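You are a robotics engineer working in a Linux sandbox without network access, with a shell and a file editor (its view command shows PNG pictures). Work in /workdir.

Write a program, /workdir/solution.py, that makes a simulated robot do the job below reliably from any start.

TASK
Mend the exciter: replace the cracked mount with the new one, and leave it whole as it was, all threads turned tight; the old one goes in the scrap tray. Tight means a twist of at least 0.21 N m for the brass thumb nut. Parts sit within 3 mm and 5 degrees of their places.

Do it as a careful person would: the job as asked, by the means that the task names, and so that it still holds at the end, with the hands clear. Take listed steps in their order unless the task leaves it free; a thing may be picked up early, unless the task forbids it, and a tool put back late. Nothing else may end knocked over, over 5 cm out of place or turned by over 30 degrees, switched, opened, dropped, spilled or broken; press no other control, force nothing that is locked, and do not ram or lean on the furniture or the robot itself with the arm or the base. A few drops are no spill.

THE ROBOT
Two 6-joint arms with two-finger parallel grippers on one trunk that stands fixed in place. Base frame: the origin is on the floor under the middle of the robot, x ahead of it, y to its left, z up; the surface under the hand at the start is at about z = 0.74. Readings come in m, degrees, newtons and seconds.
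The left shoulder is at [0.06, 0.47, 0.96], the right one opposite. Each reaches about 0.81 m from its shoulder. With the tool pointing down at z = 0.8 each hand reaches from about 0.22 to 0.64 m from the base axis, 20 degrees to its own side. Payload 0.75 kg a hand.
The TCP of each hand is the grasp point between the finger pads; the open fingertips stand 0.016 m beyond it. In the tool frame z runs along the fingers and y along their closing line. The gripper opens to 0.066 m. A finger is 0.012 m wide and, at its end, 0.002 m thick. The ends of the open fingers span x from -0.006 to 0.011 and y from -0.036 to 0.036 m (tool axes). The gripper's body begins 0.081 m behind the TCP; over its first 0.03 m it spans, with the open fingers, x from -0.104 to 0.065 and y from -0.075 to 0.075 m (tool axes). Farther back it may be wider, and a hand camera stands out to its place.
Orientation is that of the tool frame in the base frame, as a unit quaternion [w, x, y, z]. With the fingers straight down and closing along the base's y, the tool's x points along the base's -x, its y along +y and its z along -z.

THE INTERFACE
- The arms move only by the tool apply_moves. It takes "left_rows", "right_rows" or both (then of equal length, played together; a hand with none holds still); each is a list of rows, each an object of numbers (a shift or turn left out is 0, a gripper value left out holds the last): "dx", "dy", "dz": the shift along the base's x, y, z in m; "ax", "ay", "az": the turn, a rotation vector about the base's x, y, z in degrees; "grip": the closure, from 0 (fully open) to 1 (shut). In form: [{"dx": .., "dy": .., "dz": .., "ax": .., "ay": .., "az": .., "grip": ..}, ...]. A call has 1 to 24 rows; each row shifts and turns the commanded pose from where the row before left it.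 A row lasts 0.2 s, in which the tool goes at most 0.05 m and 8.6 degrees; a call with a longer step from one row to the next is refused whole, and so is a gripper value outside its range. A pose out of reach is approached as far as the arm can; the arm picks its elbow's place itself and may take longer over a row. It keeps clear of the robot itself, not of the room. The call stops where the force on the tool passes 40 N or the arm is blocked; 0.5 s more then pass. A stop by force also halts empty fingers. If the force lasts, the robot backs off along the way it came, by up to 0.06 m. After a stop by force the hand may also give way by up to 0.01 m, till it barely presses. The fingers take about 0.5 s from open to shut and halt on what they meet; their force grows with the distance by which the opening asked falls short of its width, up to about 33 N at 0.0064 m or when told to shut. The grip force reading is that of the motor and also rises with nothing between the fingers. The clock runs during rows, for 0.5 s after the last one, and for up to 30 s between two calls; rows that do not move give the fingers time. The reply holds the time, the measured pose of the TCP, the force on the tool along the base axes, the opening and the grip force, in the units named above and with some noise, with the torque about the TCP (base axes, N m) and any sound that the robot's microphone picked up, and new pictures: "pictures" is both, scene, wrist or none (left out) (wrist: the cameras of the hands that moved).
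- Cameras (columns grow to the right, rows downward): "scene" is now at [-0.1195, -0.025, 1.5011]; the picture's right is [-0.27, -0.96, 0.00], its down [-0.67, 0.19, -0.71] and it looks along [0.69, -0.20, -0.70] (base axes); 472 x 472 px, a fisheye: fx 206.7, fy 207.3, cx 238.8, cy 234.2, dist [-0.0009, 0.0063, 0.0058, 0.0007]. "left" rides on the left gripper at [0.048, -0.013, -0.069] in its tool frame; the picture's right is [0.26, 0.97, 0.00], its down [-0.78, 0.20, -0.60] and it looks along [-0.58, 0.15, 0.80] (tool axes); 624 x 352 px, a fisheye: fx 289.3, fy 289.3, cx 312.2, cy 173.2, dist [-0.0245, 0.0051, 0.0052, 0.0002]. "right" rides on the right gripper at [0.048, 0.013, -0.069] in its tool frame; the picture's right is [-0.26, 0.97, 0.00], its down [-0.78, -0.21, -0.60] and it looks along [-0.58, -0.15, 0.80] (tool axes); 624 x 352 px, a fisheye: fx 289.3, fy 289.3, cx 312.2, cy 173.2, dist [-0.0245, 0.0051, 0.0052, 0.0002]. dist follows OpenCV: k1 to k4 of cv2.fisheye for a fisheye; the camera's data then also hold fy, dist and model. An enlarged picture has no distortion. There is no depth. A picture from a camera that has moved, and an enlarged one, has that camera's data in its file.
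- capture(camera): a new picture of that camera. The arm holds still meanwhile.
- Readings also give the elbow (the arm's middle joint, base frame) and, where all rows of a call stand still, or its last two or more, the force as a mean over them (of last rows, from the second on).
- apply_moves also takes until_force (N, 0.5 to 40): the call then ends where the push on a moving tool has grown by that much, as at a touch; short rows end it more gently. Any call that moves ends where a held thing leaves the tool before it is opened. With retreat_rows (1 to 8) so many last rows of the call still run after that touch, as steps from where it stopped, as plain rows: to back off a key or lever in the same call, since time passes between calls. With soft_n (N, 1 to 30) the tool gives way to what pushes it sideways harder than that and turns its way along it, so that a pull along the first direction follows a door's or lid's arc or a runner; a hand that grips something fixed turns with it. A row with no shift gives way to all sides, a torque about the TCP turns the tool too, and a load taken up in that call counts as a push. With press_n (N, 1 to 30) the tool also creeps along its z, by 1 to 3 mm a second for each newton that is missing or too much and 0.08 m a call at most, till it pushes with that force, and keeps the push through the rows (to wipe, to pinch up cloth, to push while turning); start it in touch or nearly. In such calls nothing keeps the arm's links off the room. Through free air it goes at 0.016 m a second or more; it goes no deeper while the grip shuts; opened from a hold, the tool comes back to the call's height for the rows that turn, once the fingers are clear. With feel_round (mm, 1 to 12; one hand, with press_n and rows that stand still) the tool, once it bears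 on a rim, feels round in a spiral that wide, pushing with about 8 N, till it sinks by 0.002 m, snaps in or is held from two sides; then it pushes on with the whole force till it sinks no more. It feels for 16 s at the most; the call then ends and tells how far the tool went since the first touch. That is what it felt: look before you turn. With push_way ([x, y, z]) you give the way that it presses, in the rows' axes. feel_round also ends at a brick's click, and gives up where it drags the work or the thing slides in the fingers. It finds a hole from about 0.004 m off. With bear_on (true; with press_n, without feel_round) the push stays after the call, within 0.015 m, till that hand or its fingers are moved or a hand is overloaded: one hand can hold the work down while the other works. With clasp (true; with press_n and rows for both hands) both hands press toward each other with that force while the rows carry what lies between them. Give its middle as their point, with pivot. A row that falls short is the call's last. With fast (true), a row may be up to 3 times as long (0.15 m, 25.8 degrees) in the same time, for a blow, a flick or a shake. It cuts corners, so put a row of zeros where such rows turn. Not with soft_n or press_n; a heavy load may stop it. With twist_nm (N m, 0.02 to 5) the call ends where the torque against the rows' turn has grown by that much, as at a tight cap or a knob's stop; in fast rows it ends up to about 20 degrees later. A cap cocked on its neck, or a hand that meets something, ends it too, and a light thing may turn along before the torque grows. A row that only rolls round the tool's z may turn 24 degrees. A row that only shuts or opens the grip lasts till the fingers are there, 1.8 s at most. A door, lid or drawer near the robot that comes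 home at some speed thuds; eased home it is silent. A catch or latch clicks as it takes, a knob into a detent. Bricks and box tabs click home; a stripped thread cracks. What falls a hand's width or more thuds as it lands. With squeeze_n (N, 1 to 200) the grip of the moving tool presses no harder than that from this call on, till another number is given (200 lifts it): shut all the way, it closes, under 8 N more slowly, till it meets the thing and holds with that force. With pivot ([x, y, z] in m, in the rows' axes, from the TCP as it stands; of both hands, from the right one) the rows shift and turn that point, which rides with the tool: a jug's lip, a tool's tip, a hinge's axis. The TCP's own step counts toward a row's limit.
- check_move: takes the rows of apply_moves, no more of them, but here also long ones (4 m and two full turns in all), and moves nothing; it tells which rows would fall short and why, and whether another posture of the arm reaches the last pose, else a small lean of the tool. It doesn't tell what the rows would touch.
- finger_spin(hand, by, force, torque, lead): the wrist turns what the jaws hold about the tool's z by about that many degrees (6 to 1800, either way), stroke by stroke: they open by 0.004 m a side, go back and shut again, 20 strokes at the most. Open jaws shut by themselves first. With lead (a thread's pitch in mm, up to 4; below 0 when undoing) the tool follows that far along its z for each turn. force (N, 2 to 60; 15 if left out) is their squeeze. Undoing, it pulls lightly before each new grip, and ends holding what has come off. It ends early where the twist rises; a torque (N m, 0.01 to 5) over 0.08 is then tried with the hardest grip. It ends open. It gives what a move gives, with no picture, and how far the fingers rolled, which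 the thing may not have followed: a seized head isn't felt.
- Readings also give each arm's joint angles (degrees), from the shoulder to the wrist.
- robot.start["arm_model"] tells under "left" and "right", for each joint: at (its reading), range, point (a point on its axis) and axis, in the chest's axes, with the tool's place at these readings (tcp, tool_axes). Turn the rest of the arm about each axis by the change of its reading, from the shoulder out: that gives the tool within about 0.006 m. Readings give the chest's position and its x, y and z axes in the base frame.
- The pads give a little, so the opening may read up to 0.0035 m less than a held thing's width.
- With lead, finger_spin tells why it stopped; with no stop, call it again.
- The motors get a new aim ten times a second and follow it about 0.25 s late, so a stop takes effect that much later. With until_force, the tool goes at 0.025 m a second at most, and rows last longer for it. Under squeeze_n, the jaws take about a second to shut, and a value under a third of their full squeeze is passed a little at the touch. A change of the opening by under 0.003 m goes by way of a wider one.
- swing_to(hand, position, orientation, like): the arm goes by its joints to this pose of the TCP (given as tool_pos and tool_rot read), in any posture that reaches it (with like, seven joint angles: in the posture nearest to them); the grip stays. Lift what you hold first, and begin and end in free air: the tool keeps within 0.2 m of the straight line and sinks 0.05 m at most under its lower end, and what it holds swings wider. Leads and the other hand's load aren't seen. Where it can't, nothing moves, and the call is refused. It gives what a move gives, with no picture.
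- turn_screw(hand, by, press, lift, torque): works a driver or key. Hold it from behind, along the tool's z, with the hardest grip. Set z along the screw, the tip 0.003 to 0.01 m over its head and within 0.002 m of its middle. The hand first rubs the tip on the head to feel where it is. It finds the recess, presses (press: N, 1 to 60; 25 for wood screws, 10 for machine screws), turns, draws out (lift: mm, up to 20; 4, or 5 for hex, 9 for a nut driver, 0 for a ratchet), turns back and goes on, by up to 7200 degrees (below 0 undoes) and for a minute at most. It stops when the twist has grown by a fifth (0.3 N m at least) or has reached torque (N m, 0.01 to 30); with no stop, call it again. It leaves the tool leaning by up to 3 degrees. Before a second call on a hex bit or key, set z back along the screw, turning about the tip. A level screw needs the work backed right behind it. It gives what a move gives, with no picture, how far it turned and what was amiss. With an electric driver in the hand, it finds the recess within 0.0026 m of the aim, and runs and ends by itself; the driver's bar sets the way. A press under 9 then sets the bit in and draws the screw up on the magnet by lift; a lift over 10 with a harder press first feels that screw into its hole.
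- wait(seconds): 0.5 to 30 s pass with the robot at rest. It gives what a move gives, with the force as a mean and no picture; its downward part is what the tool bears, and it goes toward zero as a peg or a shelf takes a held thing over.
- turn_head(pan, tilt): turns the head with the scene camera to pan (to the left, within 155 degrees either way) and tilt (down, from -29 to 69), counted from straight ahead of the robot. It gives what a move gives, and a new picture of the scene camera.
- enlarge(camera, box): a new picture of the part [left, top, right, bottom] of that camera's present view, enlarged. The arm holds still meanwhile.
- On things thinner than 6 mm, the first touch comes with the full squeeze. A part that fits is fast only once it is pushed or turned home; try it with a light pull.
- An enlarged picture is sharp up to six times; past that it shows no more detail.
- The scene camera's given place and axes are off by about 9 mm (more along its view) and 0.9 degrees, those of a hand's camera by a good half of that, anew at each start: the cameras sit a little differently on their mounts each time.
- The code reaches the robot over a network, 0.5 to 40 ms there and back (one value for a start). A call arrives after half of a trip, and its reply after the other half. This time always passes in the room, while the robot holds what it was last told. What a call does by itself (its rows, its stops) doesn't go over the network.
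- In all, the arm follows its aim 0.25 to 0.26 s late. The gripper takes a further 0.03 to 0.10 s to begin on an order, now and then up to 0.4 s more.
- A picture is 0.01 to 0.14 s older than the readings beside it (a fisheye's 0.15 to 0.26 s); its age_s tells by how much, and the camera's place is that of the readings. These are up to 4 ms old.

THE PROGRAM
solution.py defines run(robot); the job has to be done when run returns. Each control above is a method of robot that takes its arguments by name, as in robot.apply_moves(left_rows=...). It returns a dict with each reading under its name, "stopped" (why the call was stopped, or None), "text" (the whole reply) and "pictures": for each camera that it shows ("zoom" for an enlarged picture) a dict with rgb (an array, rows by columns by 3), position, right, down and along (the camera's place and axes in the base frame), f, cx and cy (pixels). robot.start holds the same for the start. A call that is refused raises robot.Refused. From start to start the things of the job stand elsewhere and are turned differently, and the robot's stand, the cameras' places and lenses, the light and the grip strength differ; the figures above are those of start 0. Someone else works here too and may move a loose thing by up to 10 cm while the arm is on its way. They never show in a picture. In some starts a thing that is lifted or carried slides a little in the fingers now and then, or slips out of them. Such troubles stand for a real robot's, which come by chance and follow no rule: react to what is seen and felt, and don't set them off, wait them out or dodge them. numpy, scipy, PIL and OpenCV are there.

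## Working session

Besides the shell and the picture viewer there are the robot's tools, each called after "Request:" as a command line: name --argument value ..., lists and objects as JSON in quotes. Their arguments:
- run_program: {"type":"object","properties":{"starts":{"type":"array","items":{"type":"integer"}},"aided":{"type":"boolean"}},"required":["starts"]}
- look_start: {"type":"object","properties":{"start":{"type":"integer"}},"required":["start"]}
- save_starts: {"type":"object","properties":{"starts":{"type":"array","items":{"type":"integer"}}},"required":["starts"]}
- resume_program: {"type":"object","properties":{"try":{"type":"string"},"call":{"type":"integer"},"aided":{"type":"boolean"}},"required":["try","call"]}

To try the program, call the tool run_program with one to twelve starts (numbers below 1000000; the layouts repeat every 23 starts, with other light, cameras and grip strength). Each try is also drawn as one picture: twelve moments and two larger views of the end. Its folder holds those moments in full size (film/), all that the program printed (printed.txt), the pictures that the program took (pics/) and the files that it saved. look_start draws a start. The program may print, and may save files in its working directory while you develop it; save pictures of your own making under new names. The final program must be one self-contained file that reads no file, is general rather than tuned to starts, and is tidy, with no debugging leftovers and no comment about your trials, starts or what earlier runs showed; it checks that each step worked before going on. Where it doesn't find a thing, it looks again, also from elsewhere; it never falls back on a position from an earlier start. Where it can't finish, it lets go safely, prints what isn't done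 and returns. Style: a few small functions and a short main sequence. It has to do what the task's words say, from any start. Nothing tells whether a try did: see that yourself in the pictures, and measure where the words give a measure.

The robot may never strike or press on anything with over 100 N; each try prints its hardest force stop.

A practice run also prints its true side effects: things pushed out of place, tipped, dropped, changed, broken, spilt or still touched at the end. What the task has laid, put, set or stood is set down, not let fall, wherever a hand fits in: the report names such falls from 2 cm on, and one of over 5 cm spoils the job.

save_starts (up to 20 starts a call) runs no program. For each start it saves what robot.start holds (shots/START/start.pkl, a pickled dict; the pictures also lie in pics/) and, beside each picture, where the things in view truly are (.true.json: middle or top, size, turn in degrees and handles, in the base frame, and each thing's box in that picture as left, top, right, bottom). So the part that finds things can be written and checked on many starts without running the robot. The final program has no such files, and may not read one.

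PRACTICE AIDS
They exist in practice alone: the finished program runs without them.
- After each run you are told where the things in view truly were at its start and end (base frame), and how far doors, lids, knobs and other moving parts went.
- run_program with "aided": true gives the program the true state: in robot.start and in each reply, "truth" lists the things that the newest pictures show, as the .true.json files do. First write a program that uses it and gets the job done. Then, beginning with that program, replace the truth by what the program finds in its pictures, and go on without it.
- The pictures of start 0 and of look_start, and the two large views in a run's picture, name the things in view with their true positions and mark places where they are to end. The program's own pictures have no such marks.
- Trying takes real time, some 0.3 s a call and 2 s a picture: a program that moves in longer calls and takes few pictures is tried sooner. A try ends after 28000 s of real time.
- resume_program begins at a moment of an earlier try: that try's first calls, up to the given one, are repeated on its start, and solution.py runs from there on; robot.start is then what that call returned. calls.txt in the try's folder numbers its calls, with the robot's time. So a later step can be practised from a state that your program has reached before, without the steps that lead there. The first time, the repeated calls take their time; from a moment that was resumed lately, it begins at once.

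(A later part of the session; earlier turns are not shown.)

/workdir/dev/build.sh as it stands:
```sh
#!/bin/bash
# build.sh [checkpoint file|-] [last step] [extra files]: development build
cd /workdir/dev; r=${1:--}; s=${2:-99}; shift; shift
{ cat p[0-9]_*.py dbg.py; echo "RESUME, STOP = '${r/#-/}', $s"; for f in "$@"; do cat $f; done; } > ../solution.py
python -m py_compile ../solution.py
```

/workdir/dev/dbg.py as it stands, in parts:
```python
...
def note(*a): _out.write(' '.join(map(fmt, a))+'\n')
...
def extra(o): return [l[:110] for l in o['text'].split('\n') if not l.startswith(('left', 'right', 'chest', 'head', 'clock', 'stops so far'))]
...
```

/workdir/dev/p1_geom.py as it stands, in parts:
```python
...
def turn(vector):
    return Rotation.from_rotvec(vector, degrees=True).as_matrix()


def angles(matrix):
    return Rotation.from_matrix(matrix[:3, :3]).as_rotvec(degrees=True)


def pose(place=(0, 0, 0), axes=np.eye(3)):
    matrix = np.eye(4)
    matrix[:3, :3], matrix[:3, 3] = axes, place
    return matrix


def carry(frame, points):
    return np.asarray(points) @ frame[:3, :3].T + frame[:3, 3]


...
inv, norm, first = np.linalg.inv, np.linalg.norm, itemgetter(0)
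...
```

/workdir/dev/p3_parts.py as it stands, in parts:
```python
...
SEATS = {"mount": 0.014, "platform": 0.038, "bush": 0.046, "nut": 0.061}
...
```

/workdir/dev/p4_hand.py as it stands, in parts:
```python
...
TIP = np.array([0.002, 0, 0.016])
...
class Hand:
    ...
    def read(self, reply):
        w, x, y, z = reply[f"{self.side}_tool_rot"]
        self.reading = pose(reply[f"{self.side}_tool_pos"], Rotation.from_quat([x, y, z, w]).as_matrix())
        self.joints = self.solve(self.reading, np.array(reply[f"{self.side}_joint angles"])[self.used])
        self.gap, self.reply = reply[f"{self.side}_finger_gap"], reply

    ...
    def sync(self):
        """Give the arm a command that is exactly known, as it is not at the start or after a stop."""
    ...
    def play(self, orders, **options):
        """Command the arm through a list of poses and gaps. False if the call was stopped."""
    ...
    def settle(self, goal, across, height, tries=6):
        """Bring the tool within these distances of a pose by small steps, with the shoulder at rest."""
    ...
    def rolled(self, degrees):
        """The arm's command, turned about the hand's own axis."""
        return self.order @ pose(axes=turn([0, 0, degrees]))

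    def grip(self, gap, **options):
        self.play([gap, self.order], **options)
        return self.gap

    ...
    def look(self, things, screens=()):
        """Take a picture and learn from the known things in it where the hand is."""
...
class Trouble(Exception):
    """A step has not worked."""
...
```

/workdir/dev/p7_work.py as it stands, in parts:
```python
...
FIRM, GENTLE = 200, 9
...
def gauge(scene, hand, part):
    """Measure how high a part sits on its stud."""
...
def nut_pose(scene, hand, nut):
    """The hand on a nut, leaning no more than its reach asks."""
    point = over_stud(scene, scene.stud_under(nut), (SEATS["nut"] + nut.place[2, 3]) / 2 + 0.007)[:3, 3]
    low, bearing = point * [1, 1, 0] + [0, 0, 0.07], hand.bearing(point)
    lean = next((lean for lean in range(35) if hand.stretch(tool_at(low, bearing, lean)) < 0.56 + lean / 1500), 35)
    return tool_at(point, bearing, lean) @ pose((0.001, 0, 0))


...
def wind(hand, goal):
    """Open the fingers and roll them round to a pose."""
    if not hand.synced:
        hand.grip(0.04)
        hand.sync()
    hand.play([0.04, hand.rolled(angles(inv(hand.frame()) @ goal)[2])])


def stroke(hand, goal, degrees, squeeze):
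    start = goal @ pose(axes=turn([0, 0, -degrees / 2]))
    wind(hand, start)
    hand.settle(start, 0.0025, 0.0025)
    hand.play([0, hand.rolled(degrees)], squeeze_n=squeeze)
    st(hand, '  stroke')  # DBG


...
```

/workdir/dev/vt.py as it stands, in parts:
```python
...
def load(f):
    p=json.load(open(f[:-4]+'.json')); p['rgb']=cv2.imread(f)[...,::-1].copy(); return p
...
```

View /workdir/runs/030_start11/film.png

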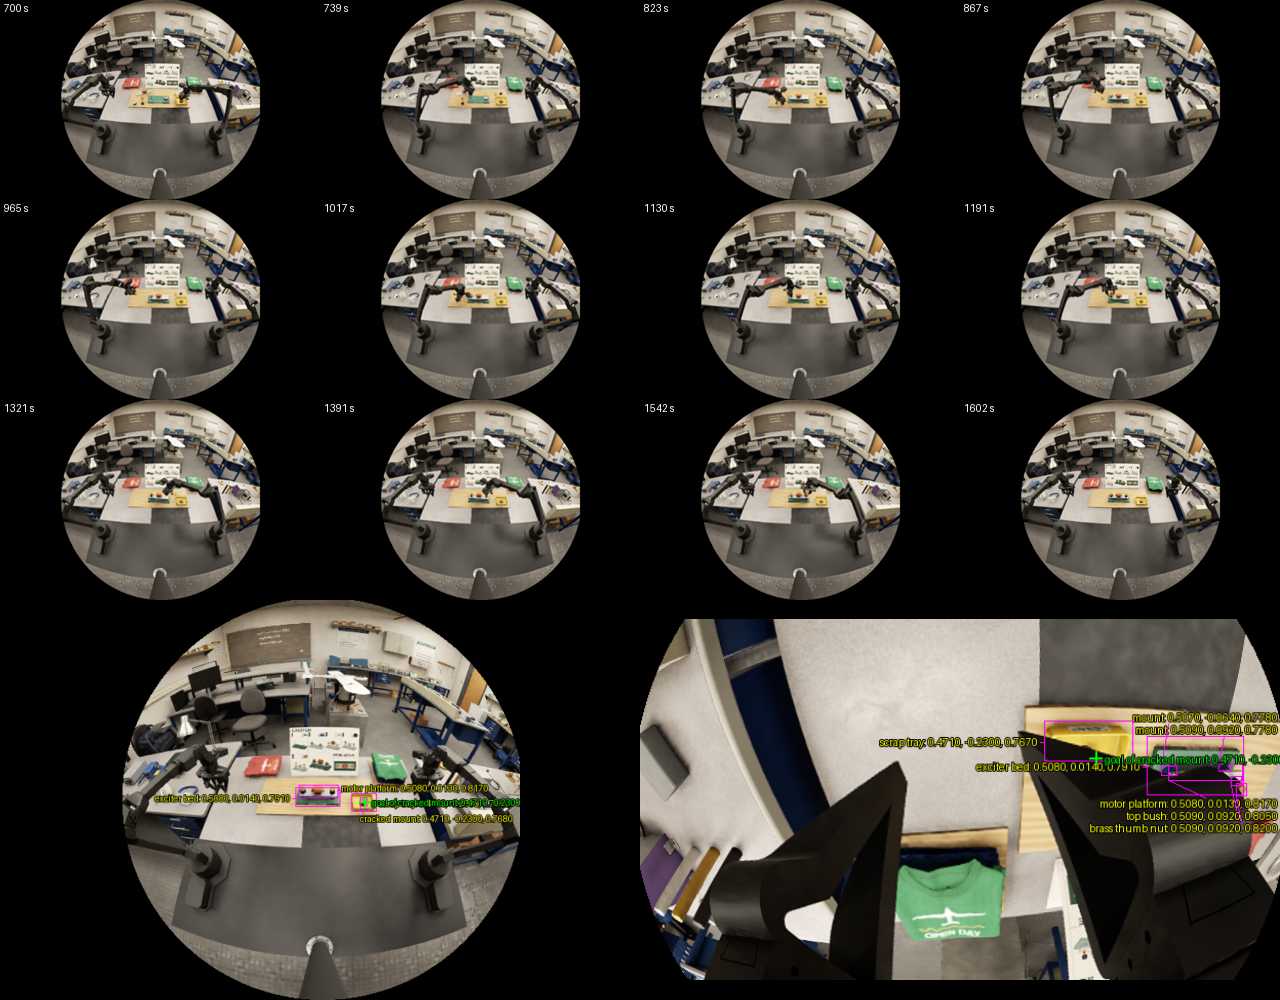

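```bash
cd /workdir/runs/030_start11; head -3 calls.txt; wc -l calls.txt; grep -n "1219\.\|1214\.\|1198\.\|1200\.\|1201\.\|1087\." calls.txt | cut -c1-150; cat /workdir/dev/x5.py; python - <<'E'
import pickle
L=pickle.load(open('log.pkl','rb'))
print(len(L))
for n,kw,r in L[320:324]:
    print(n, {k:(v if not isinstance(v,list) else len(v)) for k,v in kw.items()}); print(r['text'][:1500]); 
print(L[323][2].get('truth'))
E
grep GAUGE ../027_start*/notes.txt | head -40
```

```text
1 2.2 s apply_moves
2 5.7 s apply_moves
3 7.9 s apply_moves
880 calls.txt
593:593 1087.1 s apply_moves
594:594 1087.8 s apply_moves
650:650 1198.3 s apply_moves
652:652 1200.6 s apply_moves
658:658 1214.9 s apply_moves
660:660 1219.6 s apply_moves
DONE = 10
513
apply_moves {'left_rows': 1}
clock: 1265.9
left_tool_pos: [0.5064, 0.0909, 0.8385]
left_tool_rot: [0.08, 0.238, 0.967, -0.053]
left_contact_force: [-10.5, 7.7, -15.8]
left_ft_torque: [0.04, -0.46, 0.11]
left_finger_gap: 0.0279
left_gripper_force: 32.4
left_joint angles: [39.8, 47.1, 0.0, 59.6, 1.7, 62.4, 11.5]
left_elbow: [0.2619, 0.3019, 1.1227]
right_tool_pos: [0.313, -0.4016, 1.012]
right_tool_rot: [0.002, -0.084, 0.996, -0.023]
right_contact_force: [0.2, 0.0, 0.3]
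right_ft_torque: [-0.01, -0.02, -0.01]
right_finger_gap: 0.0538
right_gripper_force: 0.1
right_joint angles: [17.1, -17.3, 0.0, 117.4, -2.6, 80.3, 7.9]
right_elbow: [0.0304, -0.4806, 1.2591]
left joints allow a turn about the tool's z of: [180.0, -160.0]
chest position: [0.0002, -0.0, 0.96]
chest axes: [[1.0, 0.0, -0.0003], [0.0, 1.0, 0.0], [0.0003, 0.0, 1.0]]
head pan, tilt: [0.0, 50.0]
apply_moves {'left_rows': 2, 'squeeze_n': 200}
clock: 1267.0
left_tool_pos: [0.507, 0.0906, 0.8392]
left_tool_rot: [0.081, 0.237, 0.967, -0.054]
left_contact_force: [1.6, -1.4, -4.2]
left_mean force: [-0.5, 0.31, -6.61]
left_ft_torque: [0.11, 0.19, -0.02]
left_finger_gap: 0.0438
left_gripper_force: 0.2
left_joint angles: [39.8, 47.1, 0.0, 59.5, 1.7, 62.4, 11.6]
left_elbow: [0.2619, 0.3019, 1.1227]
right_tool_pos: [0.313, -0.4016, 1.012]
right_tool_rot: [0.002, -0.084, 0.996, -0.023]
right_contact_force: [-0.1, 0.4, -0.6]
right_mean force: [0.13, -0.09, 0.16]
right_ft_torque: [0.01, 0.0, -0.04]
right_finger_gap: 0.0538
right_gripper_force: 0.0
right_joint angles: [17.1, -17.3, 0.0, 117.4, -2.6, 80.3, 7.9]
right_elbow: [0.0304, -0.4806, 1.2591]
left joints allow a turn about the tool's z of: [180.0, -160.0]
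chest position: [-0.0001, -0.0, 0.96]
chest axes: [[1.0, 0.0, 0.0], [0.0, 1.0, 0.0], [0.0, 0.0, 1.0]]
head pan, tilt: [0.0, 50.0]
apply_moves {'left_rows': 8}
clock: 1269.2
left_tool_pos: [0.5106, 0.0875, 0.8884]
left_tool_rot: [0.092, 0.236, 0.965, -0.063]
left_contact_force: [-0.2, -0.1, -5.7]
left_ft_torque: [-0.14, -0.22, 0.0]
left_finger_gap: 0.0438
left_gripper_force: 0.0
left_joint angles: [39.7, 44.1, 0.0, 55.6, 2.0, 67.6, 11.6]
left_elbow: [0.2557, 0.3078, 1.136]
right_tool_pos: [0.313, -0.4016, 1.012]
right_tool_rot: [0.002, -0.084, 0.996, -0.023]
right_contact_force: [0.7, 0.6, -0.4]
right_ft_torque: [-0.01, -0.01, 0.0]
right_finger_gap: 0.0538
right_gripper_force: 0.0
right_joint angles: [17.1, -17.3, 0.0, 117.4, -2.6, 80.3, 7.9]
right_elbow: [0.0304, -0.4806, 1.2591]
left joints allow a turn about the tool's z of: [180.0, -160.0]
chest position: [-0.0001, -0.0, 0.96]
chest axes: [[1.0, 0.0, 0.0], [0.0, 1.0, 0.0], [0.0, 0.0, 1.0]]
head pan, tilt: [0.0, 50.0]
apply_moves {'left_rows': 1, 'pictures': 'wrist'}
clock: 1269.9
left_tool_pos: [0.5107, 0.0874, 0.8889]
left_tool_rot: [0.092, 0.236, 0.965, -0.063]
left_contact_force: [1.7, -0.6, -5.8]
left_mean force: [0.09, -0.81, -6.23]
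left_ft_torque: [-0.08, -0.21, 0.02]
left_finger_gap: 0.0438
left_gripper_force: 0.0
left_joint angles: [39.7, 44.1, 0.0, 55.6, 2.0, 67.6, 11.6]
left_elbow: [0.2535, 0.3072, 1.136]
right_tool_pos: [0.313, -0.4016, 1.012]
right_tool_rot: [0.002, -0.084, 0.996, -0.023]
right_contact_force: [0.3, 0.2, 0.1]
right_mean force: [-0.38, 0.12, -0.08]
right_ft_torque: [-0.01, 0.0, -0.04]
right_finger_gap: 0.0538
right_gripper_force: 0.1
right_joint angles: [17.1, -17.3, 0.0, 117.4, -2.6, 80.3, 7.9]
right_elbow: [0.0304, -0.4806, 1.2591]
left joints allow a turn about the tool's z of: [180.0, -160.0]
chest position: [-0.0001, -0.0, 0.96]
chest axes: [[1.0, 0.0, 0.0], [0.0, 1.0, 0.0], [0.0, 0.0, 1.0]]
head pan, tilt: [0.0, 50.0]
[{'name': 'exciter bed', 'centre': [0.503, 0.014, 0.791], 'size': [0.23, 0.1, 0.079], 'yaw': -93.0, 'tilt': 0, 'foot_top_z': [0.752, 0.831]}, {'name': 'motor platform', 'centre': [0.503, 0.013, 0.817], 'size': [0.2, 0.052, 0.055], 'yaw': -93.0, 'tilt': 0, 'foot_top_z': [0.79, 0.845]}, {'name': 'mount', 'centre': [0.507, 0.091, 0.778], 'size': [0.04, 0.04, 0.024], 'yaw': 114.0, 'tilt': 0, 'foot_top_z': [0.766, 0.79]}, {'name': 'top bush', 'centre': [0.507, 0.091, 0.805], 'size': [0.03, 0.03, 0.015], 'yaw': -93.0, 'tilt': 0, 'foot_top_z': [0.798, 0.813]}, {'name': 'mount', 'centre': [0.498, -0.064, 0.778], 'size': [0.04, 0.04, 0.024], 'yaw': -93.0, 'tilt': 0, 'foot_top_z': [0.766, 0.79]}, {'name': 'top bush', 'centre': [0.588, -0.242, 0.759], 'size': [0.03, 0.03, 0.015], 'yaw': -110.0, 'tilt': 0, 'foot_top_z': [0.752, 0.767]}, {'name': 'brass thumb nut', 'centre': [0.506, 0.092, 0.82], 'size': [0.03, 0.03, 0.015], 'yaw': -135.0, 'tilt': 0, 'foot_top_z': [0.813, 0.828]}, {'name': 'brass thumb nut', 'centre': [0.573, -0.175, 0.759], 'size': [0.03, 0.03, 0.015],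 'yaw': 53.0, 'tilt': 0, 'foot_top_z': [0.752, 0.767]}, {'name': 'cracked mount', 'centre': [0.471, -0.23, 0.768], 'size': [0.04, 0.04, 0.024], 'yaw': -71.0, 'tilt': 0, 'foot_top_z': [0.756, 0.78]}, {'name': 'scrap tray', 'top': [0.471, -0.23, 0.756], 'size': [0.106, 0.086], 'yaw': -90.0}, {'name': 'exciter repair board', 'centre': [0.53, 0.015, 0.746], 'size': [0.66, 0.27, 0.012], 'yaw': -90.0, 'tilt': 0, 'foot_top_z': [0.74, 0.752]}, {'name': 'exciter leaflet', 'centre': [0.789, -0.023, 0.873], 'size': [0.42, 0.193, 0.265], 'yaw': -88.0, 'tilt': 0, 'foot_top_z': [0.74, 1.005]}, {'name': 'scrap tray', 'centre': [0.471, -0.23, 0.767], 'size': [0.12, 0.1, 0.03], 'yaw': -90.0, 'tilt': 0, 'foot_top_z': [0.752, 0.782]}, {'name': 'red t-shirt', 'centre': [0.786, 0.385, 0.751], 'corners': [[0.891, 0.498, 0.749], [0.685, 0.497, 0.747], [0.692, 0.276, 0.754], [0.884, 0.274, 0.75]], 'top_z': 0.772}]
../027_start0/notes.txt:  GAUGE right nut 1.60
../027_start0/notes.txt:  GAUGE right nut 3.11
../027_start0/notes.txt:  GAUGE right nut 4.66
../027_start0/notes.txt:  GAUGE right nut 5.84
../027_start0/notes.txt:  GAUGE right nut 6.60
../027_start0/notes.txt:  GAUGE right nut 6.90
../027_start0/notes.txt:  GAUGE left nut 1.76
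../027_start0/notes.txt:  GAUGE left nut 2.29
../027_start0/notes.txt:  GAUGE left nut 4.31
../027_start0/notes.txt:  GAUGE left nut 5.66
../027_start0/notes.txt:  GAUGE left nut 6.03
../027_start11/notes.txt:  GAUGE right nut 1.43
../027_start11/notes.txt:  GAUGE right nut 2.90
../027_start11/notes.txt:  GAUGE right nut 4.52
../027_start11/notes.txt:  GAUGE right nut 6.05
../027_start11/notes.txt:  GAUGE right nut 6.55
../027_start11/notes.txt:  GAUGE left nut 1.68
../027_start11/notes.txt:  GAUGE left nut 2.90
../027_start11/notes.txt:  GAUGE left nut 4.16
../027_start11/notes.txt:  GAUGE left nut 5.59
../027_start11/notes.txt:  GAUGE left nut 6.47
../027_start11/notes.txt:  GAUGE left nut 6.66
../027_start11/notes.txt:  GAUGE new mount 0.42
../027_start12/notes.txt:  GAUGE right nut 1.31
../027_start12/notes.txt:  GAUGE right nut 2.85
../027_start12/notes.txt:  GAUGE right nut 3.86
../027_start12/notes.txt:  GAUGE right nut 4.89
../027_start12/notes.txt:  GAUGE right nut 6.31
../027_start12/notes.txt:  GAUGE right nut 6.90
../027_start12/notes.txt:  GAUGE right nut 6.99
../027_start12/notes.txt:  GAUGE left nut 1.61
../027_start12/notes.txt:  GAUGE left nut 3.05
../027_start12/notes.txt:  GAUGE left nut 4.48
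../027_start12/notes.txt:  GAUGE left nut 6.11
../027_start12/notes.txt:  GAUGE left nut 7.19
../027_start12/notes.txt:  GAUGE left nut 7.14
../027_start12/notes.txt:  GAUGE new mount 0.90
../027_start5/notes.txt:  GAUGE right nut 1.65
../027_start5/notes.txt:  GAUGE right nut 3.13
../027_start5/notes.txt:  GAUGE right nut 4.62
```

```bash
cd /workdir/runs/030_start11; python - <<'E'
import pickle, numpy as np
L=pickle.load(open('log.pkl','rb'))
def tr(r,y):
    T=r.get('truth') or []
    bed=[t for t in T if t['name']=='exciter bed']; nut=[t for t in T if t['name']=='brass thumb nut' and abs(t['centre'][1]-y)<0.02]
    return (bed[0]['centre'][:2],bed[0]['yaw']) if bed else None, (nut[0]['centre'],nut[0]['yaw']) if nut else None
for side,y,rng in (('left',0.092,range(283,324)),('right',-0.064,range(418,511))):
  for i in rng:
    n,kw,r=L[i]
    rows=kw.get(side+'_rows',[])
    print(i+368, n[:5], len(rows), kw.get('squeeze_n',''), 'q6',r[side+'_joint angles'][6], 'gap',r[side+'_finger_gap'], 'Tz',r[side+'_ft_torque'][2], *tr(r,y))
E
```

```text
651 apply 4  q6 -3.4 gap 0.04 Tz 0.02 ([0.497, 0.017], -90.0) ([0.497, 0.095, 0.822], -114.0)
652 apply 1  q6 -3.1 gap 0.04 Tz -0.01 ([0.497, 0.017], -90.0) ([0.497, 0.095, 0.822], -114.0)
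653 apply 4  q6 47.5 gap 0.04 Tz -0.02 ([0.497, 0.017], -90.0) ([0.497, 0.095, 0.822], -114.0)
654 apply 6 10 q6 -52.0 gap 0.028 Tz -0.01 ([0.497, 0.017], -90.0) ([0.497, 0.095, 0.821], 157.0)
655 apply 6  q6 47.2 gap 0.0398 Tz -0.01 ([0.497, 0.017], -90.0) ([0.497, 0.095, 0.821], 156.0)
656 apply 6 10 q6 -52.6 gap 0.0278 Tz 0.05 ([0.497, 0.017], -90.0) ([0.497, 0.095, 0.821], 66.0)
657 apply 6  q6 47.3 gap 0.0398 Tz 0.03 ([0.497, 0.017], -90.0) ([0.497, 0.095, 0.821], 66.0)
658 apply 6 10 q6 -52.6 gap 0.0277 Tz 0.06 ([0.497, 0.017], -90.0) ([0.497, 0.095, 0.821], -24.0)
659 apply 6  q6 46.8 gap 0.0401 Tz 0.02 ([0.497, 0.017], -90.0) ([0.497, 0.095, 0.821], -24.0)
660 apply 6 10 q6 -51.9 gap 0.028 Tz 0.15 ([0.497, 0.017], -90.0) ([0.497, 0.095, 0.82], -113.0)
661 apply 6  q6 46.7 gap 0.0396 Tz -0.02 ([0.497, 0.017], -90.0) ([0.497, 0.095, 0.82], -113.0)
662 apply 6 10 q6 -42.7 gap 0.0195 Tz 0.0 ([0.502, 0.014], -92.0) ([0.505, 0.092, 0.82], -131.0)
663 apply 2  q6 -42.6 gap 0.0403 Tz -0.01 ([0.502, 0.014], -92.0) ([0.505, 0.092, 0.82], -131.0)
664 swing 0  q6 -42.6 gap 0.0403 Tz -0.02 ([0.502, 0.014], -92.0) ([0.505, 0.092, 0.82], -131.0)
665 apply 3  q6 -3.9 gap 0.0403 Tz 0.01 ([0.502, 0.014], -92.0) ([0.505, 0.092, 0.82], -131.0)
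666 apply 1  q6 -3.5 gap 0.0403 Tz -0.02 ([0.502, 0.014], -92.0) ([0.505, 0.092, 0.82], -131.0)
667 apply 4  q6 46.5 gap 0.0407 Tz -0.1 ([0.502, 0.014], -93.0) ([0.506, 0.091, 0.82], -131.0)
668 apply 2  q6 48.0 gap 0.0404 Tz -0.03 ([0.502, 0.014], -93.0) ([0.506, 0.091, 0.82], -131.0)
669 apply 2  q6 47.5 gap 0.0404 Tz -0.01 ([0.502, 0.014], -93.0) ([0.506, 0.091, 0.82], -131.0)
670 apply 2  q6 48.1 gap 0.0404 Tz -0.03 ([0.502, 0.014], -93.0) ([0.506, 0.091, 0.82], -131.0)
671 apply 6 10 q6 -51.7 gap 0.0303 Tz 0.06 ([0.502, 0.014], -93.0) ([0.506, 0.091, 0.82], -132.0)
672 apply 6  q6 47.0 gap 0.0402 Tz -0.03 ([0.502, 0.014], -93.0) ([0.506, 0.091, 0.82], -132.0)
673 apply 2  q6 48.0 gap 0.0402 Tz -0.07 ([0.502, 0.014], -93.0) ([0.506, 0.091, 0.82], -132.0)
674 apply 6 10 q6 -51.5 gap 0.0302 Tz 0.13 ([0.503, 0.013], -93.0) ([0.506, 0.091, 0.82], -132.0)
675 apply 6  q6 46.7 gap 0.0402 Tz 0.02 ([0.503, 0.013], -93.0) ([0.506, 0.091, 0.82], -132.0)
676 apply 2  q6 47.7 gap 0.0402 Tz -0.06 ([0.503, 0.013], -93.0) ([0.506, 0.091, 0.82], -132.0)
677 apply 6 10 q6 -51.3 gap 0.0301 Tz 0.13 ([0.502, 0.014], -93.0) ([0.506, 0.092, 0.82], -134.0)
678 apply 6  q6 46.2 gap 0.0403 Tz 0.04 ([0.502, 0.014], -93.0) ([0.506, 0.092, 0.82], -134.0)
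679 apply 6 10 q6 -52.8 gap 0.0301 Tz 0.11 ([0.502, 0.014], -93.0) ([0.506, 0.092, 0.82], -134.0)
680 apply 6  q6 46.5 gap 0.0404 Tz 0.01 ([0.502, 0.014], -93.0) ([0.506, 0.092, 0.82], -134.0)
681 apply 6 10 q6 -52.3 gap 0.0302 Tz 0.08 ([0.503, 0.014], -93.0) ([0.506, 0.092, 0.82], -134.0)
682 apply 4  q6 -3.2 gap 0.0401 Tz -0.05 ([0.503, 0.014], -93.0) ([0.506, 0.092, 0.82], -134.0)
683 apply 1  q6 -3.2 gap 0.0401 Tz -0.05 ([0.503, 0.014], -93.0) ([0.506, 0.092, 0.82], -134.0)
684 apply 2  q6 12.4 gap 0.0401 Tz 0.02 ([0.503, 0.014], -93.0) ([0.506, 0.092, 0.82], -134.0)
685 apply 2  q6 12.1 gap 0.0401 Tz -0.02 ([0.503, 0.014], -93.0) ([0.506, 0.092, 0.82], -134.0)
686 apply 2 200 q6 11.9 gap 0.028 Tz 0.1 ([0.503, 0.014], -93.0) ([0.506, 0.092, 0.82], -134.0)
687 apply 20  q6 11.4 gap 0.0279 Tz 0.03 ([0.503, 0.014], -93.0) ([0.506, 0.092, 0.82], -135.0)
688 apply 1  q6 11.5 gap 0.0279 Tz 0.11 ([0.503, 0.014], -93.0) ([0.506, 0.092, 0.82], -135.0)
689 apply 2 200 q6 11.6 gap 0.0438 Tz -0.02 ([0.503, 0.014], -93.0) ([0.506, 0.092, 0.82], -135.0)
690 apply 8  q6 11.6 gap 0.0438 Tz 0.0 ([0.503, 0.014], -93.0) ([0.506, 0.092, 0.82], -135.0)
691 apply 1  q6 11.6 gap 0.0438 Tz 0.02 ([0.503, 0.014], -93.0) ([0.506, 0.092, 0.82], -135.0)
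786 apply 8  q6 1.2 gap 0.0442 Tz -0.02 ([0.502, 0.014], -93.0) ([0.498, -0.064, 0.828], 66.0)
787 apply 1  q6 1.2 gap 0.0442 Tz -0.03 ([0.502, 0.014], -93.0) ([0.498, -0.064, 0.828], 66.0)
788 apply 7  q6 0.8 gap 0.0442 Tz -0.01 ([0.502, 0.014], -93.0) ([0.498, -0.064, 0.828], 66.0)
789 apply 4  q6 -48.7 gap 0.0403 Tz -0.03 ([0.502, 0.014], -93.0) ([0.498, -0.064, 0.828], 66.0)
790 apply 6 10 q6 50.2 gap 0.0277 Tz 0.02 ([0.502, 0.014], -93.0) ([0.499, -0.064, 0.828], -28.0)
791 apply 6  q6 -47.8 gap 0.0395 Tz 0.01 ([0.502, 0.014], -93.0) ([0.499, -0.064, 0.828], -28.0)
792 apply 2  q6 -49.1 gap 0.0395 Tz 0.0 ([0.502, 0.014], -93.0) ([0.499, -0.064, 0.828], -28.0)
793 apply 6 10 q6 49.9 gap 0.0281 Tz 0.06 ([0.504, 0.014], -92.0) ([0.501, -0.064, 0.827], -117.0)
794 apply 6  q6 -47.9 gap 0.0397 Tz -0.01 ([0.504, 0.014], -92.0) ([0.501, -0.064, 0.827], -117.0)
795 apply 2  q6 -49.6 gap 0.0397 Tz -0.02 ([0.504, 0.014], -92.0) ([0.501, -0.064, 0.827], -117.0)
796 apply 6 10 q6 49.7 gap 0.0278 Tz 0.05 ([0.504, 0.014], -92.0) ([0.501, -0.064, 0.827], 153.0)
797 apply 6  q6 -47.6 gap 0.0399 Tz 0.01 ([0.504, 0.014], -92.0) ([0.501, -0.064, 0.827], 152.0)
798 apply 6 10 q6 50.7 gap 0.028 Tz 0.06 ([0.504, 0.014], -92.0) ([0.501, -0.064, 0.827], 62.0)
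799 apply 6  q6 -47.4 gap 0.04 Tz 0.03 ([0.504, 0.014], -92.0) ([0.501, -0.064, 0.827], 61.0)
800 apply 6 10 q6 51.2 gap 0.0279 Tz 0.07 ([0.504, 0.014], -92.0) ([0.501, -0.064, 0.826], -29.0)
801 apply 4  q6 1.9 gap 0.0401 Tz -0.03 ([0.504, 0.014], -92.0) ([0.501, -0.064, 0.826], -29.0)
802 apply 1  q6 1.8 gap 0.0401 Tz -0.06 ([0.504, 0.014], -92.0) ([0.501, -0.064, 0.826], -29.0)
803 apply 4  q6 -48.6 gap 0.0401 Tz 0.02 ([0.504, 0.014], -92.0) ([0.501, -0.064, 0.826], -29.0)
804 apply 6 10 q6 49.9 gap 0.0285 Tz 0.07 ([0.504, 0.014], -92.0) ([0.501, -0.064, 0.826], -117.0)
805 apply 6  q6 -47.6 gap 0.0401 Tz 0.01 ([0.504, 0.014], -92.0) ([0.501, -0.064, 0.826], -118.0)
806 apply 6 10 q6 51.6 gap 0.0283 Tz 0.04 ([0.504, 0.014], -92.0) ([0.501, -0.064, 0.826], 151.0)
807 apply 6  q6 -48.4 gap 0.0403 Tz 0.0 ([0.504, 0.014], -92.0) ([0.501, -0.064, 0.826], 151.0)
808 apply 6 10 q6 50.6 gap 0.0282 Tz -0.02 ([0.504, 0.014], -92.0) ([0.501, -0.064, 0.825], 62.0)
809 apply 6  q6 -47.5 gap 0.0402 Tz 0.02 ([0.504, 0.014], -92.0) ([0.501, -0.064, 0.825], 61.0)
810 apply 6 10 q6 51.2 gap 0.0282 Tz 0.03 ([0.504, 0.014], -92.0) ([0.501, -0.064, 0.825], -29.0)
811 apply 6  q6 -48.0 gap 0.0401 Tz -0.03 ([0.504, 0.014], -92.0) ([0.501, -0.064, 0.825], -29.0)
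812 apply 6 10 q6 50.8 gap 0.0279 Tz 0.06 ([0.504, 0.014], -92.0) ([0.502, -0.064, 0.825], -119.0)
813 apply 4  q6 2.0 gap 0.04 Tz -0.02 ([0.504, 0.014], -92.0) ([0.502, -0.064, 0.825], -119.0)
814 apply 1  q6 1.7 gap 0.04 Tz -0.05 ([0.504, 0.014], -92.0) ([0.502, -0.064, 0.825], -119.0)
815 apply 4  q6 -48.9 gap 0.04 Tz 0.03 ([0.504, 0.014], -92.0) ([0.502, -0.064, 0.825], -119.0)
816 apply 2  q6 -49.3 gap 0.04 Tz -0.01 ([0.504, 0.014], -92.0) ([0.502, -0.064, 0.825], -119.0)
817 apply 6 10 q6 49.6 gap 0.0283 Tz 0.03 ([0.505, 0.014], -92.0) ([0.502, -0.064, 0.824], 153.0)
818 apply 6  q6 -47.6 gap 0.04 Tz -0.04 ([0.505, 0.014], -92.0) ([0.502, -0.064, 0.824], 153.0)
819 apply 6 10 q6 50.7 gap 0.0282 Tz 0.05 ([0.506, 0.014], -92.0) ([0.503, -0.064, 0.824], 62.0)
820 apply 6  q6 -47.6 gap 0.0405 Tz 0.01 ([0.506, 0.014], -92.0) ([0.503, -0.064, 0.824], 61.0)
821 apply 6 10 q6 50.7 gap 0.0283 Tz 0.05 ([0.506, 0.014], -91.0) ([0.504, -0.064, 0.824], -28.0)
822 apply 6  q6 -47.5 gap 0.0398 Tz -0.02 ([0.506, 0.014], -91.0) ([0.504, -0.064, 0.824], -29.0)
823 apply 6 10 q6 51.2 gap 0.028 Tz 0.04 ([0.506, 0.014], -91.0) ([0.504, -0.064, 0.823], -119.0)
824 apply 6  q6 -48.5 gap 0.0405 Tz 0.01 ([0.506, 0.014], -91.0) ([0.504, -0.064, 0.823], -119.0)
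825 apply 6 10 q6 50.2 gap 0.0283 Tz 0.02 ([0.506, 0.014], -91.0) ([0.505, -0.064, 0.823], 152.0)
826 apply 4  q6 2.4 gap 0.0404 Tz 0.01 ([0.506, 0.014], -91.0) ([0.505, -0.064, 0.823], 151.0)
827 apply 1  q6 2.1 gap 0.0404 Tz 0.01 ([0.506, 0.014], -91.0) ([0.505, -0.064, 0.823], 151.0)
828 apply 4  q6 -48.3 gap 0.0404 Tz -0.02 ([0.506, 0.014], -91.0) ([0.505, -0.064, 0.823], 151.0)
829 apply 2  q6 -49.2 gap 0.0404 Tz -0.04 ([0.506, 0.014], -91.0) ([0.505, -0.064, 0.823], 151.0)
830 apply 2  q6 -48.8 gap 0.0404 Tz -0.06 ([0.506, 0.014], -91.0) ([0.505, -0.064, 0.823], 151.0)
831 apply 6 10 q6 49.9 gap 0.0281 Tz 0.09 ([0.507, 0.014], -91.0) ([0.505, -0.064, 0.823], 63.0)
832 apply 6  q6 -47.7 gap 0.04 Tz 0.03 ([0.507, 0.014], -91.0) ([0.505, -0.064, 0.823], 63.0)
833 apply 6 10 q6 50.6 gap 0.0283 Tz 0.05 ([0.507, 0.014], -91.0) ([0.506, -0.064, 0.823], -28.0)
834 apply 6  q6 -47.9 gap 0.0402 Tz -0.01 ([0.507, 0.014], -91.0) ([0.506, -0.064, 0.823], -28.0)
835 apply 2  q6 -49.1 gap 0.0402 Tz -0.03 ([0.507, 0.014], -91.0) ([0.506, -0.064, 0.823], -28.0)
836 apply 2  q6 -49.1 gap 0.0402 Tz -0.01 ([0.507, 0.014], -91.0) ([0.506, -0.064, 0.823], -28.0)
837 apply 2  q6 -49.0 gap 0.0402 Tz -0.03 ([0.507, 0.014], -91.0) ([0.506, -0.064, 0.823], -28.0)
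838 apply 2  q6 -49.0 gap 0.0402 Tz 0.02 ([0.507, 0.014], -91.0) ([0.506, -0.064, 0.823], -28.0)
839 apply 6 10 q6 50.0 gap 0.0283 Tz 0.09 ([0.507, 0.015], -91.0) ([0.506, -0.063, 0.822], -117.0)
840 apply 6  q6 -47.9 gap 0.0401 Tz -0.06 ([0.507, 0.015], -91.0) ([0.506, -0.063, 0.822], -117.0)
841 apply 6 10 q6 50.5 gap 0.0281 Tz 0.06 ([0.508, 0.015], -91.0) ([0.507, -0.063, 0.822], 152.0)
842 apply 6  q6 -47.7 gap 0.04 Tz -0.02 ([0.508, 0.015], -91.0) ([0.507, -0.063, 0.822], 152.0)
843 apply 6 10 q6 50.8 gap 0.0283 Tz 0.05 ([0.508, 0.015], -91.0) ([0.507, -0.063, 0.822], 62.0)
844 apply 4  q6 2.1 gap 0.0399 Tz -0.04 ([0.508, 0.015], -91.0) ([0.507, -0.063, 0.822], 61.0)
845 apply 1  q6 1.9 gap 0.0399 Tz -0.04 ([0.508, 0.015], -91.0) ([0.507, -0.063, 0.822], 61.0)
846 apply 4  q6 -48.8 gap 0.0399 Tz -0.01 ([0.508, 0.015], -91.0) ([0.507, -0.063, 0.822], 61.0)
847 apply 6 10 q6 49.4 gap 0.0282 Tz 0.09 ([0.508, 0.015], -91.0) ([0.507, -0.063, 0.821], -27.0)
848 apply 6  q6 -47.8 gap 0.0401 Tz -0.06 ([0.508, 0.015], -91.0) ([0.507, -0.063, 0.821], -27.0)
849 apply 6 10 q6 50.6 gap 0.0283 Tz 0.06 ([0.508, 0.015], -91.0) ([0.507, -0.063, 0.821], -118.0)
850 apply 6  q6 -47.5 gap 0.0399 Tz -0.02 ([0.508, 0.015], -91.0) ([0.507, -0.063, 0.821], -118.0)
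851 apply 6 10 q6 50.8 gap 0.0281 Tz 0.08 ([0.508, 0.015], -90.0) ([0.508, -0.063, 0.821], 151.0)
852 apply 6  q6 -47.7 gap 0.0401 Tz 0.0 ([0.508, 0.015], -90.0) ([0.508, -0.063, 0.821], 151.0)
853 apply 6 10 q6 50.3 gap 0.0283 Tz 0.15 ([0.508, 0.015], -90.0) ([0.508, -0.063, 0.82], 64.0)
854 apply 6  q6 -47.0 gap 0.04 Tz 0.0 ([0.508, 0.015], -90.0) ([0.508, -0.063, 0.82], 63.0)
855 apply 6 10 q6 51.4 gap 0.0283 Tz 0.08 ([0.507, 0.014], -91.0) ([0.506, -0.064, 0.82], 45.0)
856 apply 4  q6 1.3 gap 0.04 Tz -0.02 ([0.507, 0.014], -91.0) ([0.506, -0.064, 0.82], 45.0)
857 apply 1  q6 0.9 gap 0.04 Tz -0.04 ([0.507, 0.014], -91.0) ([0.506, -0.064, 0.82], 45.0)
858 apply 4  q6 -48.4 gap 0.04 Tz 0.04 ([0.507, 0.014], -91.0) ([0.506, -0.064, 0.82], 45.0)
859 apply 6 10 q6 49.9 gap 0.0283 Tz 0.12 ([0.507, 0.014], -91.0) ([0.505, -0.064, 0.82], 44.0)
860 apply 6  q6 -48.2 gap 0.04 Tz -0.01 ([0.507, 0.014], -91.0) ([0.505, -0.064, 0.82], 44.0)
861 apply 6 10 q6 50.6 gap 0.0282 Tz 0.06 ([0.507, 0.014], -91.0) ([0.506, -0.064, 0.82], 43.0)
862 apply 6  q6 -47.9 gap 0.0403 Tz -0.03 ([0.507, 0.014], -91.0) ([0.506, -0.064, 0.82], 43.0)
863 apply 6 10 q6 50.5 gap 0.0283 Tz 0.12 ([0.507, 0.014], -91.0) ([0.506, -0.064, 0.82], 43.0)
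864 apply 6  q6 -48.4 gap 0.0395 Tz -0.03 ([0.507, 0.014], -91.0) ([0.506, -0.064, 0.82], 43.0)
865 apply 6 10 q6 50.7 gap 0.0284 Tz 0.07 ([0.507, 0.014], -91.0) ([0.506, -0.064, 0.82], 43.0)
866 apply 6  q6 -48.5 gap 0.0398 Tz 0.05 ([0.507, 0.014], -91.0) ([0.506, -0.064, 0.82], 43.0)
867 apply 6 10 q6 49.4 gap 0.0292 Tz 0.06 ([0.508, 0.014], -91.0) ([0.506, -0.064, 0.82], 43.0)
868 apply 4  q6 2.4 gap 0.0401 Tz 0.04 ([0.508, 0.014], -91.0) ([0.506, -0.064, 0.82], 43.0)
869 apply 1  q6 2.2 gap 0.0401 Tz 0.05 ([0.508, 0.014], -91.0) ([0.506, -0.064, 0.82], 43.0)
870 apply 2  q6 -14.1 gap 0.0401 Tz 0.04 ([0.508, 0.014], -91.0) ([0.506, -0.064, 0.82], 43.0)
871 apply 2  q6 -15.5 gap 0.0401 Tz 0.0 ([0.508, 0.014], -91.0) ([0.506, -0.064, 0.82], 43.0)
872 apply 2  q6 -15.4 gap 0.0401 Tz 0.0 ([0.508, 0.014], -91.0) ([0.506, -0.064, 0.82], 43.0)
873 apply 2 200 q6 -15.4 gap 0.028 Tz 0.13 ([0.508, 0.014], -91.0) ([0.507, -0.064, 0.82], 43.0)
874 apply 20  q6 -14.4 gap 0.028 Tz -0.01 ([0.508, 0.014], -91.0) ([0.507, -0.064, 0.82], 42.0)
875 apply 1  q6 -14.7 gap 0.0279 Tz -0.02 ([0.508, 0.014], -91.0) ([0.507, -0.064, 0.82], 42.0)
876 apply 2 200 q6 -14.7 gap 0.0436 Tz -0.04 ([0.508, 0.014], -91.0) ([0.507, -0.064, 0.82], 42.0)
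877 apply 8  q6 -14.7 gap 0.0436 Tz 0.01 ([0.508, 0.014], -91.0) ([0.507, -0.064, 0.82], 42.0)
878 apply 1  q6 -14.7 gap 0.0436 Tz -0.02 ([0.508, 0.014], -91.0) ([0.507, -0.064, 0.82], 42.0)
```

```bash
cd /workdir/dev; cat > x6.py <<'E'

def truth(hand, y):
    T = hand.reply.get('truth') or []
    bed = [t for t in T if t['name'] == 'exciter bed']; nut = sorted([t for t in T if t['name'] == 'brass thumb nut'], key=lambda t: norm(np.array(t['centre']) - carry(hand.reading, TIP)))
    return (bed[0]['centre'][:2], bed[0]['yaw'], nut[0]['yaw']) if bed and nut else None
def curve(hand, step, count, limit):
    for k in range(count):
        hand.play([hand.rolled(step), hand.rolled(step)])
        tz = []
        for _ in range(3):
            hand.read(hand.robot.wait(seconds=0.5)); tz.append(np.array(hand.reply[hand.side + '_ft_torque']) @ hand.reading[:3, 2])
        lag = angles(inv(hand.reading) @ hand.order)[2]
        note('C', k, 'q6 %.2f lag %.2f' % (hand.joints[5], lag), 'T %.3f' % np.mean(tz), 'gap', hand.gap * 1e3, truth(hand, 0), extra(hand.reply))
        if abs(np.mean(tz)) > limit: break
def experiment(scene):
    hand, nut = scene.hands[0], scene.nuts[0]
    nut.place = pose((0, 0.078, SEATS['nut']))
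    hand.grip(0.04); hand.sync()
    goal = nut_pose(scene, hand, nut)
    wind(hand, goal); scene.look(hand, nut); gauge(scene, hand, nut)
    stroke(hand, goal, 50, 10)
    note(truth(hand, 0))
    start = goal @ pose(axes=turn([0, 0, -40]))
    wind(hand, start); hand.settle(start, 0.001, 0.002); hand.grip(0, squeeze_n=FIRM)
    curve(hand, 3, 36, 0.9)
    note('back')
    curve(hand, -3, 26, 1.5)
    raise Trouble('end')
E
./build.sh /workdir/runs/030_start11/ck14.ck 99 x6.py
```

```text
(no output)
```

Request:
resume_program --try "030_start11" --call 658 --aided true

```text
start 11: the program ran to its end; ended at 1512 s after 258 calls; force stops 0; side effects: ex base is still touched; picture: runs/031_start11/film.png
truly, at the start (base frame, m): exciter bed middle [0.495, 0.015, 0.791], turned -90.0 degrees; motor platform middle [0.495, 0.015, 0.817], turned -90.0 degrees; mount middle [0.436, 0.271, 0.764], turned 131.0 degrees; top bush middle [0.495, 0.093, 0.805], turned -90.0 degrees; mount middle [0.495, -0.063, 0.778], turned -90.0 degrees; top bush middle [0.495, -0.063, 0.805], turned -90.0 degrees; brass thumb nut middle [0.495, 0.093, 0.82], turned -90.0 degrees; brass thumb nut middle [0.495, -0.063, 0.82], turned -90.0 degrees; cracked mount middle [0.495, 0.093, 0.778], turned -90.0 degrees; scrap tray top [0.47, -0.23, 0.756], turned -90.0 degrees; scrap tray middle [0.47, -0.23, 0.767], turned -90.0 degrees; exciter repair board middle [0.53, 0.015, 0.746], turned -90.0 degrees
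truly, at the end (base frame, m): exciter bed middle [0.499, 0.017, 0.791], turned -90.0 degrees; motor platform middle [0.499, 0.017, 0.817], turned -90.0 degrees; top bush middle [0.499, 0.095, 0.805], turned -92.0 degrees; top bush middle [0.588, -0.243, 0.759], turned -110.0 degrees; brass thumb nut middle [0.501, 0.195, 0.759], turned 171.0 degrees; cracked mount middle [0.472, -0.231, 0.768], turned -71.0 degrees; scrap tray top [0.472, -0.23, 0.756], turned -90.0 degrees; exciter repair board middle [0.532, 0.014, 0.746], turned -90.0 degrees; exciter leaflet middle [0.789, -0.023, 0.873], turned -88.0 degrees; scrap tray middle [0.472, -0.23, 0.767], turned -90.0 degrees; red t-shirt middle [0.786, 0.385, 0.751]
FAILED experiment n run
    if 'experiment' in globals(): words = 'experiment'; experiment(scene)
                                                        ~~~~~~~~~~^^^^^^^
  File "solution.py", line 1373, in experiment
    raise Trouble('end')
<run_path>.Trouble: end
```

```bash
cd /workdir/runs/031_start11; cut -c1-200 notes.txt | head -100
```

```text
look left [-2.2 1.3 0.3 -0.1 0.0 0.3] 0.80
look left [-0.2 0.0 0.2 0.0 0.0 0.1] 0.81
  locate bed [0.0 -0.0 -0.1 -0.0 -0.0 -0.0] -> [2.0 1.3 0.0] 0.64
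  locate left nut [-0.3 0.2 -4.6 -0.0 -0.0 0.0] -> [1.2 79.5 56.4] 0.34
  locate left nut [-0.7 0.4 -13.6 -0.0 -0.1 0.0] -> [0.7 79.7 47.5] 0.68
  GAUGE left nut -13.57
  shot 1
   settle 1 [0.7 0.2 2.1 1.2 1.3 -0.2]
  stroke l tip [0.5 81.7 66.3] z [5.7 -3.8] F [-5.2 2.4 0.4] Tz 0.06 gap 8.00 11.90 q6 -27.0 t 1262.1 
([0.498, 0.016], -90.0, 171.0)
   settle 0 [0.6 -0.8 1.4 1.3 0.9 1.0]
C 0 q6 33.86 lag 0.44 T -0.043 gap 7.90 ([0.498, 0.016], -90.0, 171.0) []
C 1 q6 30.85 lag 0.32 T -0.040 gap 7.80 ([0.498, 0.016], -90.0, 171.0) []
C 2 q6 27.62 lag 0.08 T -0.054 gap 7.80 ([0.498, 0.016], -90.0, 171.0) []
C 3 q6 24.57 lag 0.08 T -0.004 gap 7.80 ([0.498, 0.016], -90.0, 171.0) []
C 4 q6 21.78 lag 0.28 T -0.108 gap 7.80 ([0.498, 0.016], -90.0, 171.0) []
C 5 q6 18.87 lag 0.37 T -0.080 gap 7.50 ([0.498, 0.016], -90.0, 171.0) []
C 6 q6 15.60 lag 0.08 T -0.069 gap 7.50 ([0.498, 0.016], -90.0, 171.0) []
C 7 q6 12.39 lag -0.09 T -0.036 gap 7.50 ([0.498, 0.017], -90.0, 171.0) []
C 8 q6 9.62 lag 0.18 T -0.048 gap 7.30 ([0.498, 0.017], -90.0, 171.0) []
C 9 q6 6.49 lag 0.09 T -0.084 gap 7.40 ([0.498, 0.017], -90.0, 171.0) []
C 10 q6 3.47 lag -0.04 T -0.038 gap 6.90 ([0.498, 0.017], -90.0, 171.0) []
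C 11 q6 0.17 lag -0.19 T 0.019 gap 6.80 ([0.498, 0.017], -90.0, 171.0) []
C 12 q6 -2.24 lag 0.33 T -0.031 gap 6.80 ([0.498, 0.017], -90.0, 171.0) []
C 13 q6 -5.38 lag 0.36 T -0.063 gap 6.80 ([0.498, 0.017], -90.0, 171.0) []
C 14 q6 -7.68 lag 0.98 T -0.192 gap 6.80 ([0.498, 0.017], -90.0, 171.0) []
C 15 q6 -10.83 lag 0.85 T -0.181 gap 6.90 ([0.498, 0.017], -90.0, 171.0) []
C 16 q6 -14.37 lag 0.42 T -0.137 gap 6.90 ([0.498, 0.017], -90.0, 171.0) []
C 17 q6 -16.95 lag 0.79 T -0.175 gap 7.60 ([0.498, 0.017], -90.0, 171.0) []
C 18 q6 -20.13 lag 0.66 T -0.135 gap 7.70 ([0.498, 0.017], -90.0, 171.0) []
C 19 q6 -23.48 lag 0.31 T -0.105 gap 7.70 ([0.498, 0.017], -90.0, 171.0) []
C 20 q6 -26.37 lag 0.58 T -0.139 gap 7.70 ([0.498, 0.017], -90.0, 171.0) []
C 21 q6 -29.15 lag 0.56 T -0.132 gap 7.90 ([0.498, 0.017], -90.0, 171.0) []
C 22 q6 -32.71 lag 0.13 T -0.090 gap 7.70 ([0.498, 0.017], -90.0, 171.0) []
C 23 q6 -35.40 lag 0.41 T -0.101 gap 7.80 ([0.498, 0.017], -90.0, 171.0) []
C 24 q6 -38.15 lag 0.63 T -0.136 gap 7.60 ([0.498, 0.017], -90.0, 171.0) []
C 25 q6 -41.26 lag 0.53 T -0.139 gap 7.60 ([0.498, 0.017], -90.0, 171.0) []
C 26 q6 -44.24 lag 0.51 T -0.155 gap 8.00 ([0.498, 0.017], -90.0, 171.0) []
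C 27 q6 -47.06 lag 0.58 T -0.112 gap 8.10 ([0.498, 0.017], -90.0, 171.0) []
C 28 q6 -50.31 lag 0.42 T -0.140 gap 7.80 ([0.498, 0.017], -90.0, 171.0) []
C 29 q6 -53.64 lag 0.18 T -0.086 gap 7.80 ([0.498, 0.017], -90.0, 171.0) []
C 30 q6 -56.20 lag 0.48 T -0.132 gap 7.80 ([0.498, 0.017], -90.0, 171.0) []
C 31 q6 -59.69 lag -0.02 T -0.028 gap 7.80 ([0.498, 0.017], -90.0, 171.0) []
C 32 q6 -62.53 lag 0.21 T -0.148 gap 7.90 ([0.498, 0.017], -90.0, 171.0) []
C 33 q6 -65.21 lag 0.42 T -0.136 gap 8.40 ([0.498, 0.017], -90.0, 171.0) []
C 34 q6 -68.14 lag 0.55 T -0.121 gap 8.40 ([0.498, 0.017], -90.0, 171.0) []
C 35 q6 -71.25 lag 0.43 T -0.150 gap 8.10 ([0.498, 0.017], -90.0, 171.0) []
back
C 0 q6 -69.37 lag -0.69 T 0.069 gap 8.40 ([0.498, 0.017], -90.0, 171.0) []
C 1 q6 -66.18 lag -0.57 T 0.026 gap 8.40 ([0.498, 0.017], -90.0, 171.0) []
C 2 q6 -63.26 lag -0.71 T 0.076 gap 8.40 ([0.498, 0.017], -90.0, 171.0) []
C 3 q6 -60.08 lag -0.62 T 0.069 gap 8.20 ([0.498, 0.017], -90.0, 171.0) []
C 4 q6 -56.84 lag -0.36 T 0.048 gap 8.30 ([0.498, 0.017], -90.0, 171.0) []
C 5 q6 -54.01 lag -0.51 T 0.114 gap 8.30 ([0.498, 0.017], -90.0, 171.0) []
C 6 q6 -51.12 lag -0.49 T 0.121 gap 8.20 ([0.498, 0.017], -90.0, 171.0) []
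C 7 q6 -47.82 lag -0.16 T 0.040 gap 8.00 ([0.498, 0.017], -90.0, 171.0) []
C 8 q6 -45.08 lag -0.49 T 0.039 gap 8.00 ([0.498, 0.017], -90.0, 171.0) []
C 9 q6 -42.01 lag -0.40 T -0.001 gap 7.90 ([0.498, 0.017], -90.0, 171.0) []
C 10 q6 -38.92 lag -0.29 T -0.009 gap 7.90 ([0.498, 0.017], -90.0, 171.0) []
C 11 q6 -36.00 lag -0.45 T 0.062 gap 7.90 ([0.498, 0.017], -90.0, 171.0) []
C 12 q6 -33.23 lag -0.56 T 0.090 gap 7.90 ([0.499, 0.017], -90.0, 171.0) []
C 13 q6 -30.12 lag -0.44 T 0.055 gap 7.50 ([0.499, 0.017], -90.0, 171.0) []
C 14 q6 -26.90 lag -0.22 T 0.065 gap 7.50 ([0.499, 0.017], -90.0, 171.0) []
C 15 q6 -24.17 lag -0.55 T 0.081 gap 7.50 ([0.499, 0.017], -90.0, 171.0) []
C 16 q6 -21.17 lag -0.45 T 0.054 gap 7.40 ([0.499, 0.017], -90.0, 171.0) []
C 17 q6 -18.24 lag -0.51 T 0.061 gap 7.40 ([0.499, 0.017], -90.0, 171.0) []
C 18 q6 -15.01 lag -0.27 T -0.029 gap 7.20 ([0.499, 0.017], -90.0, 171.0) []
C 19 q6 -11.86 lag -0.20 T -0.020 gap 7.20 ([0.499, 0.017], -90.0, 171.0) []
C 20 q6 -8.82 lag -0.16 T -0.019 gap 7.10 ([0.499, 0.017], -90.0, 171.0) []
C 21 q6 -5.99 lag -0.27 T 0.057 gap 7.10 ([0.499, 0.017], -90.0, 171.0) []
C 22 q6 -3.25 lag -0.55 T 0.152 gap 7.10 ([0.499, 0.017], -90.0, 171.0) []
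C 23 q6 -0.01 lag -0.46 T 0.086 gap 7.10 ([0.498, 0.017], -90.0, 171.0) []
C 24 q6 2.95 lag -0.56 T 0.103 gap 7.20 ([0.498, 0.017], -90.0, 171.0) []
C 25 q6 5.61 lag -0.75 T 0.124 gap 7.50 ([0.499, 0.017], -90.0, 171.0) []
Traceback (most recent call last):
  File "solution.py", line 1335, in run
    if 'experiment' in globals(): words = 'experiment'; experiment(scene)
                                                        ~~~~~~~~~~^^^^^^^
  File "solution.py", line 1373, in experiment
    raise Trouble('end')
<run_path>.Trouble: end
```

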